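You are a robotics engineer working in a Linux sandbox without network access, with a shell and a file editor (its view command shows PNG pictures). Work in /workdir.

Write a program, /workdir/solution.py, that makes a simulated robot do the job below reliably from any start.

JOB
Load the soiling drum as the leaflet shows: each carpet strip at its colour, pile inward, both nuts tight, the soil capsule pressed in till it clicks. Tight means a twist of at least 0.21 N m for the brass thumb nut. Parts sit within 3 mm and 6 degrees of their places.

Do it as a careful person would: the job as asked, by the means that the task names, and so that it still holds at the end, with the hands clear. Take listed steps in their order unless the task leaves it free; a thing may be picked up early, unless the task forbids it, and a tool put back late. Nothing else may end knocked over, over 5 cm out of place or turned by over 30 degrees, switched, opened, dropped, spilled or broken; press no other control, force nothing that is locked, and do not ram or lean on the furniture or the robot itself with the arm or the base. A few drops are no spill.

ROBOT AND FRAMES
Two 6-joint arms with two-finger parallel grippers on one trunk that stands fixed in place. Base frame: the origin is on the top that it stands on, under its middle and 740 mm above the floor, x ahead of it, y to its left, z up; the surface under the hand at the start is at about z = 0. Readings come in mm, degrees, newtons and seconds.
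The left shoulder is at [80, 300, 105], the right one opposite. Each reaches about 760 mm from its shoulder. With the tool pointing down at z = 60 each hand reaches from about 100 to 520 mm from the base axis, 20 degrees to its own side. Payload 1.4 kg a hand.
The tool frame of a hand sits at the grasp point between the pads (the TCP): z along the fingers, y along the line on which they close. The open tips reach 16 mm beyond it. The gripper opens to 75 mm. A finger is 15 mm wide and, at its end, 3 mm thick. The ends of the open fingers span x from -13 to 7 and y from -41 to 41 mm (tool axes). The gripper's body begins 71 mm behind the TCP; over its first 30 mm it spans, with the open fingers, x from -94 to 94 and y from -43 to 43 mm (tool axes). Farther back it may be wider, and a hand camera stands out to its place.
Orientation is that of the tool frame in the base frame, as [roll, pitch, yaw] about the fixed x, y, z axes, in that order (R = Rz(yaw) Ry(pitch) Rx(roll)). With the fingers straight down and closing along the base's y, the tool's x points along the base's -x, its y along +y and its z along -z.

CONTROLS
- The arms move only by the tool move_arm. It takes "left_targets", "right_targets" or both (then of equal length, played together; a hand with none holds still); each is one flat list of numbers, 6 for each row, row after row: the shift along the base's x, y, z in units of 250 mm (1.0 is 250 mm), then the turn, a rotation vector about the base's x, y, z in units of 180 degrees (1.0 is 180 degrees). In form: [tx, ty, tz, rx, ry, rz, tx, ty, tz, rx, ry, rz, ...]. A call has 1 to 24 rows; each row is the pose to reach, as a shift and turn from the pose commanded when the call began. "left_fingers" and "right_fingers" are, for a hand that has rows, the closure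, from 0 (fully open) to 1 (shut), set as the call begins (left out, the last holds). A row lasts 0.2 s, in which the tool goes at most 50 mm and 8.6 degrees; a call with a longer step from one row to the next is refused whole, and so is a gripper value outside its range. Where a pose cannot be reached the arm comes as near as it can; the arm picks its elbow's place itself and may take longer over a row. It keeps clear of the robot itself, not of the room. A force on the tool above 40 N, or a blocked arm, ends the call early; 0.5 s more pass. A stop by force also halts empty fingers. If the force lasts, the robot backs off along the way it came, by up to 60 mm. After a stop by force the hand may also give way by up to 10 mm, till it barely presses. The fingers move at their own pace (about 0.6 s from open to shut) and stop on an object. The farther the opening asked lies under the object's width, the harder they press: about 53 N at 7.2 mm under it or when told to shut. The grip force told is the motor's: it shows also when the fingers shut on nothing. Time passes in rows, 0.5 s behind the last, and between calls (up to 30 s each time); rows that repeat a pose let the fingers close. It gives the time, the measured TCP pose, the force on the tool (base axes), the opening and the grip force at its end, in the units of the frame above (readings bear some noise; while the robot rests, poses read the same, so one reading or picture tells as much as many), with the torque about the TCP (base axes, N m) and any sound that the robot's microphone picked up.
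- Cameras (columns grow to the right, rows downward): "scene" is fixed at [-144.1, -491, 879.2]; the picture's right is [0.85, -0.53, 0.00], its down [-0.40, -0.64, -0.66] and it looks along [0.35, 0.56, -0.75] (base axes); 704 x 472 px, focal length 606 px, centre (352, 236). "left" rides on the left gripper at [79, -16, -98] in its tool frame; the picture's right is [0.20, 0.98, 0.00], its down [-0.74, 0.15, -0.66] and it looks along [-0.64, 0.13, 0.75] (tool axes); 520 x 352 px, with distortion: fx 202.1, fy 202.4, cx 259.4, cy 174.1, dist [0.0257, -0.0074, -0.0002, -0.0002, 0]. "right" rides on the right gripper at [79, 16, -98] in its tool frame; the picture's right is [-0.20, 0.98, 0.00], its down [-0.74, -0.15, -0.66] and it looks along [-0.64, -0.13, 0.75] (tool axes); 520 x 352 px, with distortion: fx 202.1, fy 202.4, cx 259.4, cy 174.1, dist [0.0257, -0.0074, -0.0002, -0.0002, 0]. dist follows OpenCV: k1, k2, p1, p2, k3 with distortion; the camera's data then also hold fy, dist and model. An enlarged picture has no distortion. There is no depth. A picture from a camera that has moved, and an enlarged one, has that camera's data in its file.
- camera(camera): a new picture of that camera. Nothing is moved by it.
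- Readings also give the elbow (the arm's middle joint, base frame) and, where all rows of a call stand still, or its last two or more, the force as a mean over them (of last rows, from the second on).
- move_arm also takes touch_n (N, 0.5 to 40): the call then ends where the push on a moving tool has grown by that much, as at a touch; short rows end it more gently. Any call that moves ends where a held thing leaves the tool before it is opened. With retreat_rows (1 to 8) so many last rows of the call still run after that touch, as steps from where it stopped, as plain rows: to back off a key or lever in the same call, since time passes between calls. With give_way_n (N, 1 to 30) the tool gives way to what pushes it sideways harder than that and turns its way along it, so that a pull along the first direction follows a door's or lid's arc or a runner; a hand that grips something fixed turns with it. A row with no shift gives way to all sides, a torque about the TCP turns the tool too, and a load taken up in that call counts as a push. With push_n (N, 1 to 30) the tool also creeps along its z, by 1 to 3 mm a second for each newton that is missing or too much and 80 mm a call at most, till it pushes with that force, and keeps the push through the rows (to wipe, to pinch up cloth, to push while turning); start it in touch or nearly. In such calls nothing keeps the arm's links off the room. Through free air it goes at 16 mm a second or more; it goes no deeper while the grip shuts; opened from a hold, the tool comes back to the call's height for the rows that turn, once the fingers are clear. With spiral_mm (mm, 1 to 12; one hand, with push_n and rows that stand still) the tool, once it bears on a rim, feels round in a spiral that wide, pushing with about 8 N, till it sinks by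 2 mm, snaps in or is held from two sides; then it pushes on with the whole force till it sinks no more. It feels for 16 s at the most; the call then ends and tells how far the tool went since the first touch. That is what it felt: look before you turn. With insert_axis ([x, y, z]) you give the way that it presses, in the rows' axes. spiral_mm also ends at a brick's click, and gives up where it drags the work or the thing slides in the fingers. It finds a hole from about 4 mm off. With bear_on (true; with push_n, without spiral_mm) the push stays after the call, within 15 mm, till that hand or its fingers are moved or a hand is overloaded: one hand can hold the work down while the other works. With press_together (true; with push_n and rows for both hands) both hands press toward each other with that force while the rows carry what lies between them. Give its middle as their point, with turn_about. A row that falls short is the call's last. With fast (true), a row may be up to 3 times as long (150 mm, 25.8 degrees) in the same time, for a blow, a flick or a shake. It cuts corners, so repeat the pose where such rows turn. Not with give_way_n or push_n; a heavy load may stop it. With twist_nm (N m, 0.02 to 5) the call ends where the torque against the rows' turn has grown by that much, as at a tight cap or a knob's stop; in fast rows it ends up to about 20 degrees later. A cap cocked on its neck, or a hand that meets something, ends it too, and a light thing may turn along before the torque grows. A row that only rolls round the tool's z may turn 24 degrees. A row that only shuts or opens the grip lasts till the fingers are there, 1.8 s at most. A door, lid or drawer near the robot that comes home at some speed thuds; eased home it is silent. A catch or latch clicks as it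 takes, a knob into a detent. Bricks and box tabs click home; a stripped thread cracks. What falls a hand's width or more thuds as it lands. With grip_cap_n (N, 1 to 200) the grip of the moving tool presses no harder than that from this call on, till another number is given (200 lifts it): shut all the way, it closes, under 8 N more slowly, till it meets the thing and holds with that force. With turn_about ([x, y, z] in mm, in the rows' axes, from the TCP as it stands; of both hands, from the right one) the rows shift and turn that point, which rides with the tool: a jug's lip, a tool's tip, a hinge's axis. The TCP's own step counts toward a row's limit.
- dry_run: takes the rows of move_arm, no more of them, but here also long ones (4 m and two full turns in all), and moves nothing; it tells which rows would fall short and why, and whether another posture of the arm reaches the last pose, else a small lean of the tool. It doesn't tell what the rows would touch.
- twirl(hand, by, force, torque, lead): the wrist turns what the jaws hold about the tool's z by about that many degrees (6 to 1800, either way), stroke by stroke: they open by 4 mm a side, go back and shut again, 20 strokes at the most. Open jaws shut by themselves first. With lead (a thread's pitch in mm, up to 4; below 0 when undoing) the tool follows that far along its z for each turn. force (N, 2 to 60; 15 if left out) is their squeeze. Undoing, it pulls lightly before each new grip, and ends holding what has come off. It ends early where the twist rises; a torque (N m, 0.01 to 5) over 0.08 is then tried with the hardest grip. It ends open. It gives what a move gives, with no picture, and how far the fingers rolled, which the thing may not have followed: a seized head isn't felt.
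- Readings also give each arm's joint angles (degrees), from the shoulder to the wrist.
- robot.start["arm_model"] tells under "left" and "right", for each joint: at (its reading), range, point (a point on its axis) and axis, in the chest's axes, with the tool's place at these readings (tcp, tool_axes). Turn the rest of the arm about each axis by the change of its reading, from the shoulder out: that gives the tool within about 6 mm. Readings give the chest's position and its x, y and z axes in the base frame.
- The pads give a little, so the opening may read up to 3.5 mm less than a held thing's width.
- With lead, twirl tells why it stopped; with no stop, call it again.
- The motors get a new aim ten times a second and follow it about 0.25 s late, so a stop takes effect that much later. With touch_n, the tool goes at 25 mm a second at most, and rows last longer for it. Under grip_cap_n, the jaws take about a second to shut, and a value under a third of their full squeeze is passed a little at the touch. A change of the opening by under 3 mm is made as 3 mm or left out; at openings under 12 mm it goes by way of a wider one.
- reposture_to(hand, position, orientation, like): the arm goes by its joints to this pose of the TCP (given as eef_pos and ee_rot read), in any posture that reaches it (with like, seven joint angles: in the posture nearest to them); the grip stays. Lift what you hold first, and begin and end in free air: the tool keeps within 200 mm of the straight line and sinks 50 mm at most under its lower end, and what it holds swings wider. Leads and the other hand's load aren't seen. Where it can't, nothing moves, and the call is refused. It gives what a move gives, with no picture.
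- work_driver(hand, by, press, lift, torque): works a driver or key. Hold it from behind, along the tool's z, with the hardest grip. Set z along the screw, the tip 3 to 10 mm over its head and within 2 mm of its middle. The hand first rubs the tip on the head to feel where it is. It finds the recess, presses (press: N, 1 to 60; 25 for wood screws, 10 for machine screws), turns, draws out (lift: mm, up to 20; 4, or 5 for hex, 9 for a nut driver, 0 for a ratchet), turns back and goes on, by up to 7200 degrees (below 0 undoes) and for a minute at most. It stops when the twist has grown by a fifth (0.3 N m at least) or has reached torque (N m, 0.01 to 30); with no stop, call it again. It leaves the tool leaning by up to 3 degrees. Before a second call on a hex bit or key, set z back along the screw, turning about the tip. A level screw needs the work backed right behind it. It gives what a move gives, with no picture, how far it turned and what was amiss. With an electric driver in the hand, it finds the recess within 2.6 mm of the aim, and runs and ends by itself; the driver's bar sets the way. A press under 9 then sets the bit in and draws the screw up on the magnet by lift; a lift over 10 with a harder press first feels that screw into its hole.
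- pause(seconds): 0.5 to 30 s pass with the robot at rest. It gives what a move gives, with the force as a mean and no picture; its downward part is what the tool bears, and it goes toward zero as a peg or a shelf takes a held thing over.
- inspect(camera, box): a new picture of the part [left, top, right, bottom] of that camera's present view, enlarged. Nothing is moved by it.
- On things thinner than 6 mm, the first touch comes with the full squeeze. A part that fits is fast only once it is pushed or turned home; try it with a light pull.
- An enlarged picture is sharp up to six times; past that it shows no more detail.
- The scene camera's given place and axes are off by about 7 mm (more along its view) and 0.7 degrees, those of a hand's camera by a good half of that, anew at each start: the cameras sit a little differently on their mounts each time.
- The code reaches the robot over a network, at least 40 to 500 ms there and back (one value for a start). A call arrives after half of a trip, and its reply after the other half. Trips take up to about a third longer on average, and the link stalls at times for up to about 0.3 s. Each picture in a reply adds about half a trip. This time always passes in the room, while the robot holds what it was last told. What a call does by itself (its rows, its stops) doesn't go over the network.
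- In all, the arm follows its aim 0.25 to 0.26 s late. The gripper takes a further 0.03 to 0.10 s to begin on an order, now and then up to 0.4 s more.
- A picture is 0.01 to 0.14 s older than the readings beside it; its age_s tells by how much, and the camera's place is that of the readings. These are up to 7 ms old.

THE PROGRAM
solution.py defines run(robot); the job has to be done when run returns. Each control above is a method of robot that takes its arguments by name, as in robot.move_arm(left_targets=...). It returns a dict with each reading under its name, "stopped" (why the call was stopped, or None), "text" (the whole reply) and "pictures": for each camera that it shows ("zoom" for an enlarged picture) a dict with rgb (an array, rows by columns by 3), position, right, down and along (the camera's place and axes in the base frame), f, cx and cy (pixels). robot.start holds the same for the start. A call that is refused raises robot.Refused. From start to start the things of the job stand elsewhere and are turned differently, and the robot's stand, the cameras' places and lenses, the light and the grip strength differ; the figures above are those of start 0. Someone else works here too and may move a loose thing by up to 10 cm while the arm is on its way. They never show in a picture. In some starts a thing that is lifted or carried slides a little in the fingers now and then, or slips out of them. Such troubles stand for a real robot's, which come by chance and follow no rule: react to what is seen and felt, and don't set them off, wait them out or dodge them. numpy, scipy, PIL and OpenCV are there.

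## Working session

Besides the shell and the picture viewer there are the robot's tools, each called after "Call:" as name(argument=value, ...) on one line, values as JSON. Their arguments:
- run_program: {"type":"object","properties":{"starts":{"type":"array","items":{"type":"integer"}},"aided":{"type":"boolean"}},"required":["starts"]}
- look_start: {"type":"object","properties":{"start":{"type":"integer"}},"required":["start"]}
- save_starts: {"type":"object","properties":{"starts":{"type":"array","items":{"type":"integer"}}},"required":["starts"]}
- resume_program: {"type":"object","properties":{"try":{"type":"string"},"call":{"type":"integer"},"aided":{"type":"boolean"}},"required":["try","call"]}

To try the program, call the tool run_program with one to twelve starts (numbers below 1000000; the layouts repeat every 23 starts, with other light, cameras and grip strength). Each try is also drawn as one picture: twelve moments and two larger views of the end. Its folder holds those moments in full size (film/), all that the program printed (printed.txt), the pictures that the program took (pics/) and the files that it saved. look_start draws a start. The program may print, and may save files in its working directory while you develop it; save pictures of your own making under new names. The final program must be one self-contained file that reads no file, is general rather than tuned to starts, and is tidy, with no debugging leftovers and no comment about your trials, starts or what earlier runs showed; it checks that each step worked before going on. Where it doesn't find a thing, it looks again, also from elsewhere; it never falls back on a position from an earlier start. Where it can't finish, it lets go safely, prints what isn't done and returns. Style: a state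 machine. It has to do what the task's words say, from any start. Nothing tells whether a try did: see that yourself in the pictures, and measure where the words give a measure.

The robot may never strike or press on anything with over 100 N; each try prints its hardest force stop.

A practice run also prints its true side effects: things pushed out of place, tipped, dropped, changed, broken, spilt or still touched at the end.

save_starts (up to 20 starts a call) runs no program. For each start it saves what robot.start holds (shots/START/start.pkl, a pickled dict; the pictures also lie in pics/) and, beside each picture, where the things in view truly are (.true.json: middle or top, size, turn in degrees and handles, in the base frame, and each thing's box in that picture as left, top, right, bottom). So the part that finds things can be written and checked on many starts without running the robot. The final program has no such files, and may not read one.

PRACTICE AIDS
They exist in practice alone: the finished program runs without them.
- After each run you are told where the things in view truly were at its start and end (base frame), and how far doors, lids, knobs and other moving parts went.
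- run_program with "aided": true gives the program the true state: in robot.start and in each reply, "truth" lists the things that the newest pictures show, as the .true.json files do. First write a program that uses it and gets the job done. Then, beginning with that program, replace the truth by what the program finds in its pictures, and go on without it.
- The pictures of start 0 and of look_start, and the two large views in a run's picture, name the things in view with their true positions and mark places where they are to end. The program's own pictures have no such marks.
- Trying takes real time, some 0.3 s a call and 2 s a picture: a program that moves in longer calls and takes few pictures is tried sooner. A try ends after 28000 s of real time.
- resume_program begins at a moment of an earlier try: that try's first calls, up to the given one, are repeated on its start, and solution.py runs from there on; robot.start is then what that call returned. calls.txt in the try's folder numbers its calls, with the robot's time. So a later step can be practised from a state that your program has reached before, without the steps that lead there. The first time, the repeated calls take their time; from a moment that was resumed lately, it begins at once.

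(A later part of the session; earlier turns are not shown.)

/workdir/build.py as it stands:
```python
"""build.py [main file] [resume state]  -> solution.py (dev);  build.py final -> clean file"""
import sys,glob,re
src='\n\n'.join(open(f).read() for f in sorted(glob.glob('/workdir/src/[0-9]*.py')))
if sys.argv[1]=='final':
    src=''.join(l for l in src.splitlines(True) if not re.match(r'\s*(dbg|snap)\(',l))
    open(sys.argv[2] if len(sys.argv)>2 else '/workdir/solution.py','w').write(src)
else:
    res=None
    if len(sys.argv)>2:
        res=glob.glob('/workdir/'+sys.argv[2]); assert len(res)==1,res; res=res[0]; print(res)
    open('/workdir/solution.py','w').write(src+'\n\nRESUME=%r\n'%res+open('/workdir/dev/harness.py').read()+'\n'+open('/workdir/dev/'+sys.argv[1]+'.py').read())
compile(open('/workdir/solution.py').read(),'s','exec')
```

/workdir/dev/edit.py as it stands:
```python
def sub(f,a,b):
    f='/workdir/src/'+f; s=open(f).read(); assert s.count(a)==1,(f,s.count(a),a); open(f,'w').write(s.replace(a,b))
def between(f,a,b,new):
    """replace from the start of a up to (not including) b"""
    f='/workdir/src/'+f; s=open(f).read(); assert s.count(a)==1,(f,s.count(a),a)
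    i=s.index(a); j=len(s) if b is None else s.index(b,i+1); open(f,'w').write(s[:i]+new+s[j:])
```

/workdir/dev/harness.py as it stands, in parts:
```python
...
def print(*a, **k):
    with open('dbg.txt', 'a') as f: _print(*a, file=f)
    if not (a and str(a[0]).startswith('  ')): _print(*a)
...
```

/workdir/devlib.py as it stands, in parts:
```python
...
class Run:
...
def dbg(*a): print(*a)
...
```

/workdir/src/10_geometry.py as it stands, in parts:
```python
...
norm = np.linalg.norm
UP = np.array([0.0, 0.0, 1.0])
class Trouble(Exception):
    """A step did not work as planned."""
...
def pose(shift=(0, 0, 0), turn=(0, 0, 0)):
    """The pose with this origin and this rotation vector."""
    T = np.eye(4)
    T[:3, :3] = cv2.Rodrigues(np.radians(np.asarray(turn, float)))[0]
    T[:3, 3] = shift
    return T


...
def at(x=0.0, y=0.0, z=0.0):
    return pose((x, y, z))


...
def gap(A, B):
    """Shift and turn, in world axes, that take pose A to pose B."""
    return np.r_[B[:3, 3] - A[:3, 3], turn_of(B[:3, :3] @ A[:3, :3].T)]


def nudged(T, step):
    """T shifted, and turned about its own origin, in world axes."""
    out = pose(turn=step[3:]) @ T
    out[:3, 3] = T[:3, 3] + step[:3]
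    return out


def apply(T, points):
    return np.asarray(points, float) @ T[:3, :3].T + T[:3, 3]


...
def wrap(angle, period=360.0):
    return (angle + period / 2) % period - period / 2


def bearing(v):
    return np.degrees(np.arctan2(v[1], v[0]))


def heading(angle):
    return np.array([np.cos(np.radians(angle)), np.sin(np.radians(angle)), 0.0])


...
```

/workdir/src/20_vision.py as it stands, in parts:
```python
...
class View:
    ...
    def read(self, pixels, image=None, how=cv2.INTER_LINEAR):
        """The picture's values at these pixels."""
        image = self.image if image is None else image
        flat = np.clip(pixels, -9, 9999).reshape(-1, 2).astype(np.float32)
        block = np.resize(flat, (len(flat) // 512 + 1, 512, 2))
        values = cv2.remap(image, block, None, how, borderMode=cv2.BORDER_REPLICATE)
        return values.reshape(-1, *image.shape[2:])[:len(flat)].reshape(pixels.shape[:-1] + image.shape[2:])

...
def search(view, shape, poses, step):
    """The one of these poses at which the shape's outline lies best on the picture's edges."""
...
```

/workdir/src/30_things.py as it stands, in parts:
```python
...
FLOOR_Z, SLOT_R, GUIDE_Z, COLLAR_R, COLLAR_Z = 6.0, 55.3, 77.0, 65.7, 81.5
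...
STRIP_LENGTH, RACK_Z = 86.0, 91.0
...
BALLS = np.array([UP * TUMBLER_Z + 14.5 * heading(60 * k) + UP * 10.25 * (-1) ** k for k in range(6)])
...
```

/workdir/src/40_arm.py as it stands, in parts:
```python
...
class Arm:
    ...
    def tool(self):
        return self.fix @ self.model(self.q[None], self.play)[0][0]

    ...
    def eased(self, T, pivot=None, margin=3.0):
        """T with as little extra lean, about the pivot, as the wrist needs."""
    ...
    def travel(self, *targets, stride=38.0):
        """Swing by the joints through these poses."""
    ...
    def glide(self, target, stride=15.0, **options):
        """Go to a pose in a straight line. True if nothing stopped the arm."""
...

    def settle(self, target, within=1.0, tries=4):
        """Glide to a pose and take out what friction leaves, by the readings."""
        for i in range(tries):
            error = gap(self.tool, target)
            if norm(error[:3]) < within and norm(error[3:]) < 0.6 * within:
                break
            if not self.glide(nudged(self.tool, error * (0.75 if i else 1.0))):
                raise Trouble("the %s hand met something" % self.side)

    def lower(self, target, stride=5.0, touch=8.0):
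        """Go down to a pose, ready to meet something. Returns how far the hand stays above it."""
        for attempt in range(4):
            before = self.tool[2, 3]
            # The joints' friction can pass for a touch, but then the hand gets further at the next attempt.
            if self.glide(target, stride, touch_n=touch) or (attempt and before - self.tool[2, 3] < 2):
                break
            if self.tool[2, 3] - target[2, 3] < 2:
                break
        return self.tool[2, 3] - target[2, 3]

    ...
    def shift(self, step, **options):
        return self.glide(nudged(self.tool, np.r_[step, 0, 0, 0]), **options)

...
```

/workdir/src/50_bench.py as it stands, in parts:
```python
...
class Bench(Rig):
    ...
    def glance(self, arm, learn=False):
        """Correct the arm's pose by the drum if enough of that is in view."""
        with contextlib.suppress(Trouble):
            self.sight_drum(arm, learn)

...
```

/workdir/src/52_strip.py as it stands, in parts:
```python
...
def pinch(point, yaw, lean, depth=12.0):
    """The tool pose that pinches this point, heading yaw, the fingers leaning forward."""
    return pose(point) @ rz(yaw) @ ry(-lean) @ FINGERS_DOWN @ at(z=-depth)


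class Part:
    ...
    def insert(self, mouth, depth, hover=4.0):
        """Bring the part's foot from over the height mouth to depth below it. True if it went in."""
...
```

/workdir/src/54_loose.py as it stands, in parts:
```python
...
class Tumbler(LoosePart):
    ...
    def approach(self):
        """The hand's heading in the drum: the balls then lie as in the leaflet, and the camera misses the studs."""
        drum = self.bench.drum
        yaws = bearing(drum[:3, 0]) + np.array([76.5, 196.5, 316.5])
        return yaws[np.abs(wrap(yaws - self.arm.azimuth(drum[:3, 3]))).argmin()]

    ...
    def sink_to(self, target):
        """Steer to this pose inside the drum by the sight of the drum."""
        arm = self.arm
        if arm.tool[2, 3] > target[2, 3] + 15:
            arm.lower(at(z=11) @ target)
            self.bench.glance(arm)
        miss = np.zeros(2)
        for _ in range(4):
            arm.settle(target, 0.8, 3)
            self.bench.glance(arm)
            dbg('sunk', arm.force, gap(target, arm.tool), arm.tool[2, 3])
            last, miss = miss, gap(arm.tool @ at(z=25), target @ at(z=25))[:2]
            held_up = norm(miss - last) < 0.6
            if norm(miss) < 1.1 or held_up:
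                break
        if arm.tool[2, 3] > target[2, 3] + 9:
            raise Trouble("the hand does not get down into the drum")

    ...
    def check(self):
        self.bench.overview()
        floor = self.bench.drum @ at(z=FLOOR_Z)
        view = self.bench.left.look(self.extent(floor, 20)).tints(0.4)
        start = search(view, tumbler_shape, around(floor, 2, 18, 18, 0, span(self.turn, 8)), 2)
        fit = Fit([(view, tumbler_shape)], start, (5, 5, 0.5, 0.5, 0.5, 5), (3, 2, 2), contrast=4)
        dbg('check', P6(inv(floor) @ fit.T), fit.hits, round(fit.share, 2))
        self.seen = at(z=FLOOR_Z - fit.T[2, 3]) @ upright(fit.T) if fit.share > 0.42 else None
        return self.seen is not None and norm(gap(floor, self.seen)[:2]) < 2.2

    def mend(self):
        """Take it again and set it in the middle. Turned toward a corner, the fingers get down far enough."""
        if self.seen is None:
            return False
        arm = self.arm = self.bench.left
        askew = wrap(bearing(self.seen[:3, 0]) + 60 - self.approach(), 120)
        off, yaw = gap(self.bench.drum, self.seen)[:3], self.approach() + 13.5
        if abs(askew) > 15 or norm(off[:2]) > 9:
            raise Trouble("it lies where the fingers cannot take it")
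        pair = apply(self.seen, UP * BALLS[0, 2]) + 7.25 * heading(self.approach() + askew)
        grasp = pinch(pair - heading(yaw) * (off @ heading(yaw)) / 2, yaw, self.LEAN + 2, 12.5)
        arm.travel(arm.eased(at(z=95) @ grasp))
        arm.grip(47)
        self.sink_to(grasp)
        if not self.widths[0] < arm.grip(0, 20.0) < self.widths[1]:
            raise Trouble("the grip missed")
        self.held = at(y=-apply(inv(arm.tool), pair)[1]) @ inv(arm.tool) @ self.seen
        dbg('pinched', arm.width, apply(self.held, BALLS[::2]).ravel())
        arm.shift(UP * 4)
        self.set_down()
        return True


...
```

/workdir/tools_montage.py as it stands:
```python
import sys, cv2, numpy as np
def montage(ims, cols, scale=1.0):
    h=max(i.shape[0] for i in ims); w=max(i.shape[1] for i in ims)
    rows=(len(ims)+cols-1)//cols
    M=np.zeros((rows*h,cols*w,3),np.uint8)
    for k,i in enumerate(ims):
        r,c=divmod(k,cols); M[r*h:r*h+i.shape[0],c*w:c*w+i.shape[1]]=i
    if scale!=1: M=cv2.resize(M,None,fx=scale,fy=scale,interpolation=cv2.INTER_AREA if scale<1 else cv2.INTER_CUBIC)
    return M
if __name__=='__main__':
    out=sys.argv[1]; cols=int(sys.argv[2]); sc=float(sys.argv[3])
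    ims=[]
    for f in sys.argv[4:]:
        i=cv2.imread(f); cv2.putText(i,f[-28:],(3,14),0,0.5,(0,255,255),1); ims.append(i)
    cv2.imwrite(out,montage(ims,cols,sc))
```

```bash
cd /workdir; cat > v/st.py <<'E'
from devlib import *
import re
def strain(r,side,a,b):
    s=np.zeros(6); out=[]; prev=None
    for e in r.log:
        if e[0]=='call' and e[2]=='move_arm':
            rep=e[4]; T=pose(rep[side+'_eef_pos'],Rotation.from_euler('xyz',rep[side+'_ee_rot'],degrees=True).as_rotvec(degrees=True))
            if a<e[1]<=b:
                row=np.array(e[3][side+'_targets'][-6:])*([250]*3+[180]*3)
                s=s+row-gap(prev,T); out.append('%.1f/%.1f'%(norm(s[:3]),norm(s[3:])))
            prev=T
    return ' '.join(out)
for d in sorted(glob.glob('runs/037_*')):
    r=Run(d[5:]); cur=''; ns=[]
    for l in open(d+'/dbg.txt'):
        m=re.search(r'== (\w+) (.*)',l)
        if m: cur=m[1]+' '+m[2]
        m=re.search(r'\[(\d+) \d+s\] drum (\w+)',l)
        if m and cur=='place tumbler': ns.append(int(m[1])); side=m[2]
    print(d[-3:],side,strain(r,side,ns[1],ns[-1]))
r=Run('046')
for a,b in ((237,248),(268,278),(279,290),(326,346)): print(strain(r,'left',a,b))
E
python3 -c "exec(open('v/st.py').read())"
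```

```text
146 left 0.6/0.7 1.6/0.3 2.9/0.3
147 left 0.4/0.2
148 left 2.3/0.4 0.6/0.2 0.5/0.2
149 right 3.6/0.5 3.0/0.5 2.3/0.4
150 right 4.7/1.0 2.0/0.6 2.7/0.6 2.9/0.7 3.3/0.7 3.0/0.8 2.6/0.7 2.6/0.6 3.1/0.5
151 left 1.4/0.3 2.2/0.6 2.7/0.5
152 left 2.9/0.2 4.7/0.6 6.5/0.7
153 left 1.7/0.2 2.3/0.2 3.5/0.5 5.2/0.7 5.9/1.1 6.6/1.5 7.6/1.7 8.2/1.9 8.8/2.1 9.4/2.0 9.7/1.9
154 left 2.5/0.3 4.3/0.7 3.2/0.7
155 right 1.4/0.3 1.8/0.5 2.1/0.5 2.4/0.4 1.7/0.4 1.9/0.5 3.4/0.5 4.7/0.6 6.1/0.6 6.4/0.8 6.7/1.0 5.9/0.6
161 right 2.0/0.4 2.4/0.5 2.0/0.3 2.6/0.3 1.9/0.3 1.7/0.3
163 left 1.7/0.5 1.2/0.6 1.8/0.4 2.1/0.2 2.5/0.1
4.7/0.6 4.1/0.8 4.4/1.2 4.3/1.0 4.9/1.1 5.3/1.0 6.0/1.1 6.7/1.3
6.3/1.0 9.2/1.6 11.7/1.9 15.3/2.5 17.6/2.6 20.3/3.0
3.8/0.1 6.1/0.5 8.0/1.0 9.8/1.0 12.1/1.4 13.8/1.7 15.4/2.0 15.3/2.0 26.1/2.0
12.2/1.7 19.7/3.4 26.9/5.0 35.7/6.7 39.9/7.3 44.1/8.1 48.9/9.1 52.4/9.7 55.7/10.6 59.8/11.7 62.8/12.3 65.8/12.8
```

```bash
cd /workdir; python3 - <<'E'
import sys; sys.path.insert(0,'dev')
from edit import *
between('40_arm.py','    def settle(self','    def lower(self','''    def settle(self, target, within=1.0, tries=4):
        """Glide to a pose and take out what friction leaves. Returns how far the command ran ahead of the hand."""
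        start, asked = self.tool, np.zeros(6)
        for i in range(tries):
            error = gap(self.tool, target)
            if norm(error[:3]) < within and norm(error[3:]) < 0.6 * within:
                break
            step = error * (0.75 if i else 1.0)
            asked += step
            if not self.glide(nudged(self.tool, step)):
                raise Trouble("the %s hand met something" % self.side)
        return asked - gap(start, self.tool)

''')
between('54_loose.py','''        miss = np.zeros(2)''','''        if arm.tool[2, 3] > target[2, 3] + 9:''','''        strain = np.zeros(6)
        for _ in range(4):
            strain += arm.settle(target, 0.8, 3)
            held_up = norm(strain[:3]) > 10
            if held_up:
                arm.glide(nudged(arm.tool, -0.7 * strain))
            self.bench.glance(arm)
            dbg('sunk', arm.force, gap(target, arm.tool), arm.tool[2, 3], norm(strain[:3]))
            if held_up or norm(gap(arm.tool @ at(z=25), target @ at(z=25))[:2]) < 1.1:
                break
''')
between('54_loose.py','''        arm = self.arm = self.bench.left
        askew = wrap(bearing(self.seen''','''        arm.travel(arm.eased(at(z=95)''','''        arm = self.arm = self.bench.left
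        askew = wrap(bearing(self.seen[:3, 0]) + 60 - self.approach(), 120)
        pair = apply(self.seen, UP * BALLS[0, 2]) + 7.25 * heading(self.approach() + askew)
        yaw, mouth = self.approach() + 13.5, apply(self.bench.drum, UP * (FLOOR_Z + STRIP_LENGTH))
        middle = mouth + 7 * heading(yaw) + UP * (pair[2] - mouth[2])
        if abs(askew) > 15 or norm(pair - middle) > 9:
            raise Trouble("it lies where the fingers cannot take it")
        swing = np.degrees(np.cross(pair - middle, UP) / (mouth[2] - pair[2]))
        grasp = pose(mouth, swing) @ pose(-mouth) @ pinch(middle, yaw, self.LEAN + 2, 12.5)
''')
sub('54_loose.py','''        arm.shift(UP * 4)
''','''        arm.shift(UP * 5)
''')
sub('54_loose.py','''norm(gap(floor, self.seen)[:2]) < 2.2''','''norm(gap(floor, self.seen)[:2]) < 2.3''')
E
sed -n '/class Tumbler/,/class Ring/p' src/54_loose.py | sed -n '50,125p'; python3 build.py mend 'runs/037_start147/state_0215_place*'
```

```text
        foot, balls = (tool @ self.held)[:3, 3], apply(tool @ self.held, BALLS)
        return self.arm.eased(pose(middle) @ at(-foot[0], -foot[1], BALL_R - balls[:, 2].min()) @ tool, middle)

    def sink_to(self, target):
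        """Steer to this pose inside the drum by the sight of the drum."""
        arm = self.arm
        if arm.tool[2, 3] > target[2, 3] + 15:
            arm.lower(at(z=11) @ target)
            self.bench.glance(arm)
        strain = np.zeros(6)
        for _ in range(4):
            strain += arm.settle(target, 0.8, 3)
            held_up = norm(strain[:3]) > 10
            if held_up:
                arm.glide(nudged(arm.tool, -0.7 * strain))
            self.bench.glance(arm)
            dbg('sunk', arm.force, gap(target, arm.tool), arm.tool[2, 3], norm(strain[:3]))
            if held_up or norm(gap(arm.tool @ at(z=25), target @ at(z=25))[:2]) < 1.1:
                break
        if arm.tool[2, 3] > target[2, 3] + 9:
            raise Trouble("the hand does not get down into the drum")

    def set_down(self):
        """Let go just over the floor. The fingers would bear on the strips if the hand went any lower."""
        self.sink_to(self.over(FLOOR_Z + max(2.5, self.LOWEST_HAND_Z - self.over(FLOOR_Z)[2, 3])))
        dbg('lag', self.arm.force, P6(inv(self.bench.drum) @ self.carried), self.arm.tool[2, 3])
        self.let_go(4.5)
        self.arm.lift(50)

    def place(self):
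        arm = self.arm
        arm.rise(self.carry_z)
        arm.travel(self.over(STUD_TOP + 15))
        arm.glide(self.over(STUD_TOP - 15))
        self.bench.sight_drum(arm)
        self.measure()
        arm.settle(self.over(FLANGE_Z), 1.5, 2)
        self.set_down()

    def check(self):
        self.bench.overview()
        floor = self.bench.drum @ at(z=FLOOR_Z)
        view = self.bench.left.look(self.extent(floor, 20)).tints(0.4)
        start = search(view, tumbler_shape, around(floor, 2, 18, 18, 0, span(self.turn, 8)), 2)
        fit = Fit([(view, tumbler_shape)], start, (5, 5, 0.5, 0.5, 0.5, 5), (3, 2, 2), contrast=4)
        dbg('check', P6(inv(floor) @ fit.T), fit.hits, round(fit.share, 2))
        self.seen = at(z=FLOOR_Z - fit.T[2, 3]) @ upright(fit.T) if fit.share > 0.42 else None
        return self.seen is not None and norm(gap(floor, self.seen)[:2]) < 2.3

    def mend(self):
        """Take it again and set it in the middle. Turned toward a corner, the fingers get down far enough."""
        if self.seen is None:
            return False
        arm = self.arm = self.bench.left
        askew = wrap(bearing(self.seen[:3, 0]) + 60 - self.approach(), 120)
        pair = apply(self.seen, UP * BALLS[0, 2]) + 7.25 * heading(self.approach() + askew)
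        yaw, mouth = self.approach() + 13.5, apply(self.bench.drum, UP * (FLOOR_Z + STRIP_LENGTH))
        middle = mouth + 7 * heading(yaw) + UP * (pair[2] - mouth[2])
        if abs(askew) > 15 or norm(pair - middle) > 9:
            raise Trouble("it lies where the fingers cannot take it")
        swing = np.degrees(np.cross(pair - middle, UP) / (mouth[2] - pair[2]))
        grasp = pose(mouth, swing) @ pose(-mouth) @ pinch(middle, yaw, self.LEAN + 2, 12.5)
        arm.travel(arm.eased(at(z=95) @ grasp))
        arm.grip(47)
        self.sink_to(grasp)
        if not self.widths[0] < arm.grip(0, 20.0) < self.widths[1]:
            raise Trouble("the grip missed")
        self.held = at(y=-apply(inv(arm.tool), pair)[1]) @ inv(arm.tool) @ self.seen
        dbg('pinched', arm.width, apply(self.held, BALLS[::2]).ravel())
        arm.shift(UP * 5)
        self.set_down()
        return True


class Ring(LoosePart):
/workdir/runs/037_start147/state_0215_place.pkl
```

Call:
resume_program(try="037_start147", call=215, aided=true)

```text
start 147: the program ran to its end; ended at 495 s after 158 calls; force stops 0; side effects: none; picture: runs/047_start147/film.png
truly, at the start (base frame, mm): cream carpet strip middle [312.0, 285.0, 48.0], turned -90.0 degrees; red carpet strip middle [312.0, 375.0, 48.0], turned -90.0 degrees; cream carpet strip middle [358.0, 285.0, 48.0], turned -90.0 degrees; red carpet strip middle [358.0, 375.0, 48.0], turned -90.0 degrees; cream carpet strip middle [404.0, 285.0, 48.0], turned -90.0 degrees; red carpet strip middle [404.0, 375.0, 48.0], turned -90.0 degrees; studded tumbler middle [84.0, -112.0, 19.0], turned -71.0 degrees; orange seal ring middle [386.0, 530.0, 8.0], turned -91.0 degrees; clear drum lid middle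 [369.0, -138.0, 17.0], turned -93.0 degrees; brass thumb nut middle [140.0, 25.0, 10.0], turned -106.0 degrees; brass thumb nut middle [121.0, -41.0, 10.0], turned -110.0 degrees; soil capsule middle [240.0, 440.0, 34.0], turned -90.0 degrees; notebook middle [575.0, -370.0, 7.0], turned -86.0 degrees; soiling drum middle [295.0, 110.0, 61.0], turned -90.0 degrees; leaflet middle [588.0, 110.0, 133.0], turned -90.0 degrees
truly, at the end (base frame, mm): cream carpet strip middle [270.0, 66.0, 49.0], turned 150.0 degrees; red carpet strip middle [244.0, 110.0, 49.0], turned 90.0 degrees; cream carpet strip middle [270.0, 154.0, 49.0], turned 30.0 degrees; red carpet strip middle [320.0, 66.0, 49.0], turned -150.0 degrees; cream carpet strip middle [346.0, 110.0, 49.0], turned -90.0 degrees; red carpet strip middle [321.0, 154.0, 49.0], turned -30.0 degrees; studded tumbler middle [293.0, 111.0, 25.0], turned 31.0 degrees; orange seal ring middle [386.0, 530.0, 8.0], turned -91.0 degrees; clear drum lid middle [369.0, -138.0, 17.0], turned -93.0 degrees; brass thumb nut middle [140.0, 25.0, 10.0], turned -106.0 degrees; brass thumb nut middle [121.0, -41.0, 10.0], turned -110.0 degrees; soiling drum middle [295.0, 110.0, 61.0], turned -90.0 degrees; leaflet middle [588.0, 110.0, 133.0], turned -90.0 degrees; notebook middle [575.0, -370.0, 7.0], turned -86.0 degrees
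start [([295.0, 109.0, 25.0], 31.0, 0)]
moved -20 [ 2.27 -4.46] False [([297.0, 106.0, 25.0], 31.0, 0)]
mended True [([294.0, 110.0, 25.0], 31.0, 0)]
moved -70 [-1.96 -4.6 ] False [([292.0, 105.0, 25.0], 31.0, 0)]
mended True [([295.0, 110.0, 25.0], 32.0, 0)]
moved 10 [ 4.19 -2.73] False [([298.0, 106.0, 25.0], 31.0, 0)]
mended True [([293.0, 111.0, 25.0], 31.0, 0)]
real 359 s cpu 11 s calls 373 robot 495 s
```

```bash
cd /workdir; grep -v "every row\|would fall\|stops so far\| drum left" runs/047_start147/dbg.txt | cut -c1-130 | sed -n 5,60p
```

```text
  [233 337s] check [ 0.17 -0.32 -1.53 -0.03  0.12 15.79] 56 1.0
start [([295.0, 109.0, 25.0], 31.0, 0)]
  [240 347s] sunk [-0.7 -0.9  1.3] [-0.07 -0.36 -0.13  0.01 -0.1  -0.05] 46.78962594168606 0.9490912709553965
  [241 349s] pinched 41.7 [ -2.73  12.16  12.73  19.21   5.39   2.55   3.25 -12.16  10.8 ]
  [245 352s] sunk [-0.1  0.6 -2. ] [-0.28  0.98 -0.89  0.04  0.39 -0.07] 60.114493629965544 1.8914524098743215
  [245 352s] lag [-0.1  0.6 -2. ] [ 1.69 -3.46 20.05  3.12  1.13 16.41] 60.114493629965544
  [251 359s] check [ 2.28 -3.34 -1.48 -0.11  0.15 16.43] 55 1.0
moved -20 [ 2.27 -4.46] False [([297.0, 106.0, 25.0], 31.0, 0)]
  [258 368s] sunk [-0.2  0.7  0.5] [-0.5   0.07  0.23  0.26  0.03  0.14] 47.40342822469445 0.5540260060693865
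  [259 372s] pinched 41.9 [ -2.87  12.18  14.22  18.47   5.11   3.02   3.   -12.18  12.64]
  [264 376s] sunk [ 0.3  0.7 -1.3] [-0.73  0.84 -0.47  0.36  0.24 -0.08] 50.680355454671734 4.172461162480651
  [268 379s] sunk [ 0.3  0.7 -2.2] [-0.72  0.69 -0.58  0.23  0.13 -0.03] 50.569037993627006 6.979259820016653
  [268 379s] lag [ 0.3  0.7 -2.2] [-0.8   0.86  9.65  6.42  2.51 16.36] 50.569037993627006
  [274 385s] check [-0.51  0.71 -1.56 -0.07  0.17 16.59] 56 1.0
mended True [([294.0, 110.0, 25.0], 31.0, 0)]
  [282 396s] sunk [ 0.6 -0.8  0.2] [-0.1   0.66 -1.33  0.09 -0.02  0.03] 45.543894876794845 1.9412945291713968
  [283 398s] pinched 41.7 [ -3.68  12.21  12.24  18.36   5.04   2.56   1.88 -12.21  10.4 ]
  [288 402s] sunk [-0.4 -0.1 -2.4] [-0.58  0.17 -0.11  0.24  0.2  -0.28] 60.885186300439244 1.7617928435876005
  [288 402s] lag [-0.4 -0.1 -2.4] [-2.69 -4.25 21.48  2.06  0.19 16.22] 60.885186300439244
  [294 409s] check [-2.12 -4.5  -1.62  0.05  0.08 16.  ] 56 1.0
moved -70 [-1.96 -4.6 ] False [([292.0, 105.0, 25.0], 31.0, 0)]
  [302 420s] sunk [0.4 0.3 1.3] [ 0.53 -0.91 -0.09 -0.17 -0.14  0.02] 47.12582422873785 3.3159102625035453
  [306 423s] sunk [-0.8 -1.   1.1] [-0.67 -0.12 -0.44 -0.07 -0.1  -0.05] 46.773910626775255 2.8719479031299
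  [307 425s] pinched 41.5 [ -3.25  12.1   12.88  18.91   5.21   3.3    3.45 -12.1   12.89]
  [312 429s] sunk [-0.9  1.3 -1.8] [-2.05  1.65 -0.95  0.48  0.49 -0.13] 50.053088309017554 5.694575254683798
  [315 431s] sunk [-0.2  0.1 -2.4] [-0.23  0.55  0.05  0.31  0.17 -0.09] 51.046807535096505 7.351785015987106
  [315 431s] lag [-0.2  0.1 -2.4] [-0.34  0.77 10.35  7.13 -2.19 16.55] 51.046807535096505
  [321 437s] check [ 0.79  0.15 -1.52 -0.11  0.16 17.6 ] 55 1.0
mended True [([295.0, 110.0, 25.0], 32.0, 0)]
  [329 448s] sunk [-0.9  0.9  0.2] [-0.07 -0.83 -1.23  0.21 -0.16 -0.02] 45.681761198603574 3.4502457074754314
  [330 450s] pinched 41.9 [ -2.53  12.24  11.96  19.15   4.82   1.7    2.68 -12.24   9.97]
  [335 454s] sunk [ 0.3  0.6 -0.2] [ 1.24  1.37 -0.14  0.    0.34  0.12] 60.85935167883991 2.6961860709249006
  [337 456s] sunk [-0.3  0.2 -1.5] [-0.37 -0.43  0.02  0.01  0.01 -0.42] 61.01526155183074 2.745345509152736
  [337 456s] lag [-0.3  0.2 -1.5] [ 3.82 -3.16 21.74  2.53  1.4  16.05] 61.01526155183074
  [343 462s] check [ 3.94 -3.22 -1.43 -0.08  0.2  15.86] 55 1.0
moved 10 [ 4.19 -2.73] False [([298.0, 106.0, 25.0], 31.0, 0)]
  [352 473s] sunk [ 0.1 -0.3  0.8] [ 0.33 -0.36  0.7  -0.12 -0.18  0.05] 47.95744820257003 2.3375174250057085
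  [353 477s] pinched 41.7 [ -1.96  12.16  14.63  19.08   5.31   2.76   3.9  -12.16  12.49]
  [358 481s] sunk [-1.7  0.8 -1.7] [-1.44  1.19 -0.18  0.28  0.42 -0.16] 51.553623713762086 5.728534804781044
  [362 485s] sunk [-1.9  2.6 -0.5] [-1.37  1.22 -0.16  0.37  0.16  0.09] 51.57428941160305 9.768700798056647
  [367 489s] sunk [-1.   1.  -0.5] [-1.78  1.53 -0.93  0.35  0.43 -0.14] 50.807202100981186 13.686363524573544
  [367 489s] lag [-1.   1.  -0.5] [-2.06  1.82  9.68  6.85  4.48 16.13] 50.807202100981186
  [373 495s] check [-1.61  1.59 -1.54 -0.06  0.14 15.81] 56 1.0
mended True [([293.0, 111.0, 25.0], 31.0, 0)]
real 359 s cpu 11 s calls 373 robot 495 s
```

```bash
cd /workdir && ls && wc -l src/*.py && python3 build.py all && python3 -c "import ast;ast.parse(open('solution.py').read())" && cat dev/all.py | head -50
```

```text
build.py
cams5.pkl
dev
devlib.py
drumfit.py
final_038.py
kin.py
lib0.py
m1.py
m2.py
m3.py
m4.py
m5.py
pics
runs
shots
solution.py
src
src_027
src_036
start0
t1.py
t10.py
t11.py
t12.py
t13.py
t2.py
t3.py
t4.py
t5.py
t6.py
t7.py
t8.py
t9.py
tools_montage.py
v
vis0.py
  108 src/10_geometry.py
  211 src/20_vision.py
  270 src/30_things.py
  366 src/40_arm.py
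  159 src/50_bench.py
  186 src/52_strip.py
  467 src/54_loose.py
  260 src/56_fasten.py
  113 src/60_job.py
 2140 total
def main(job):
    while job.state != "end":
        job.step()
```

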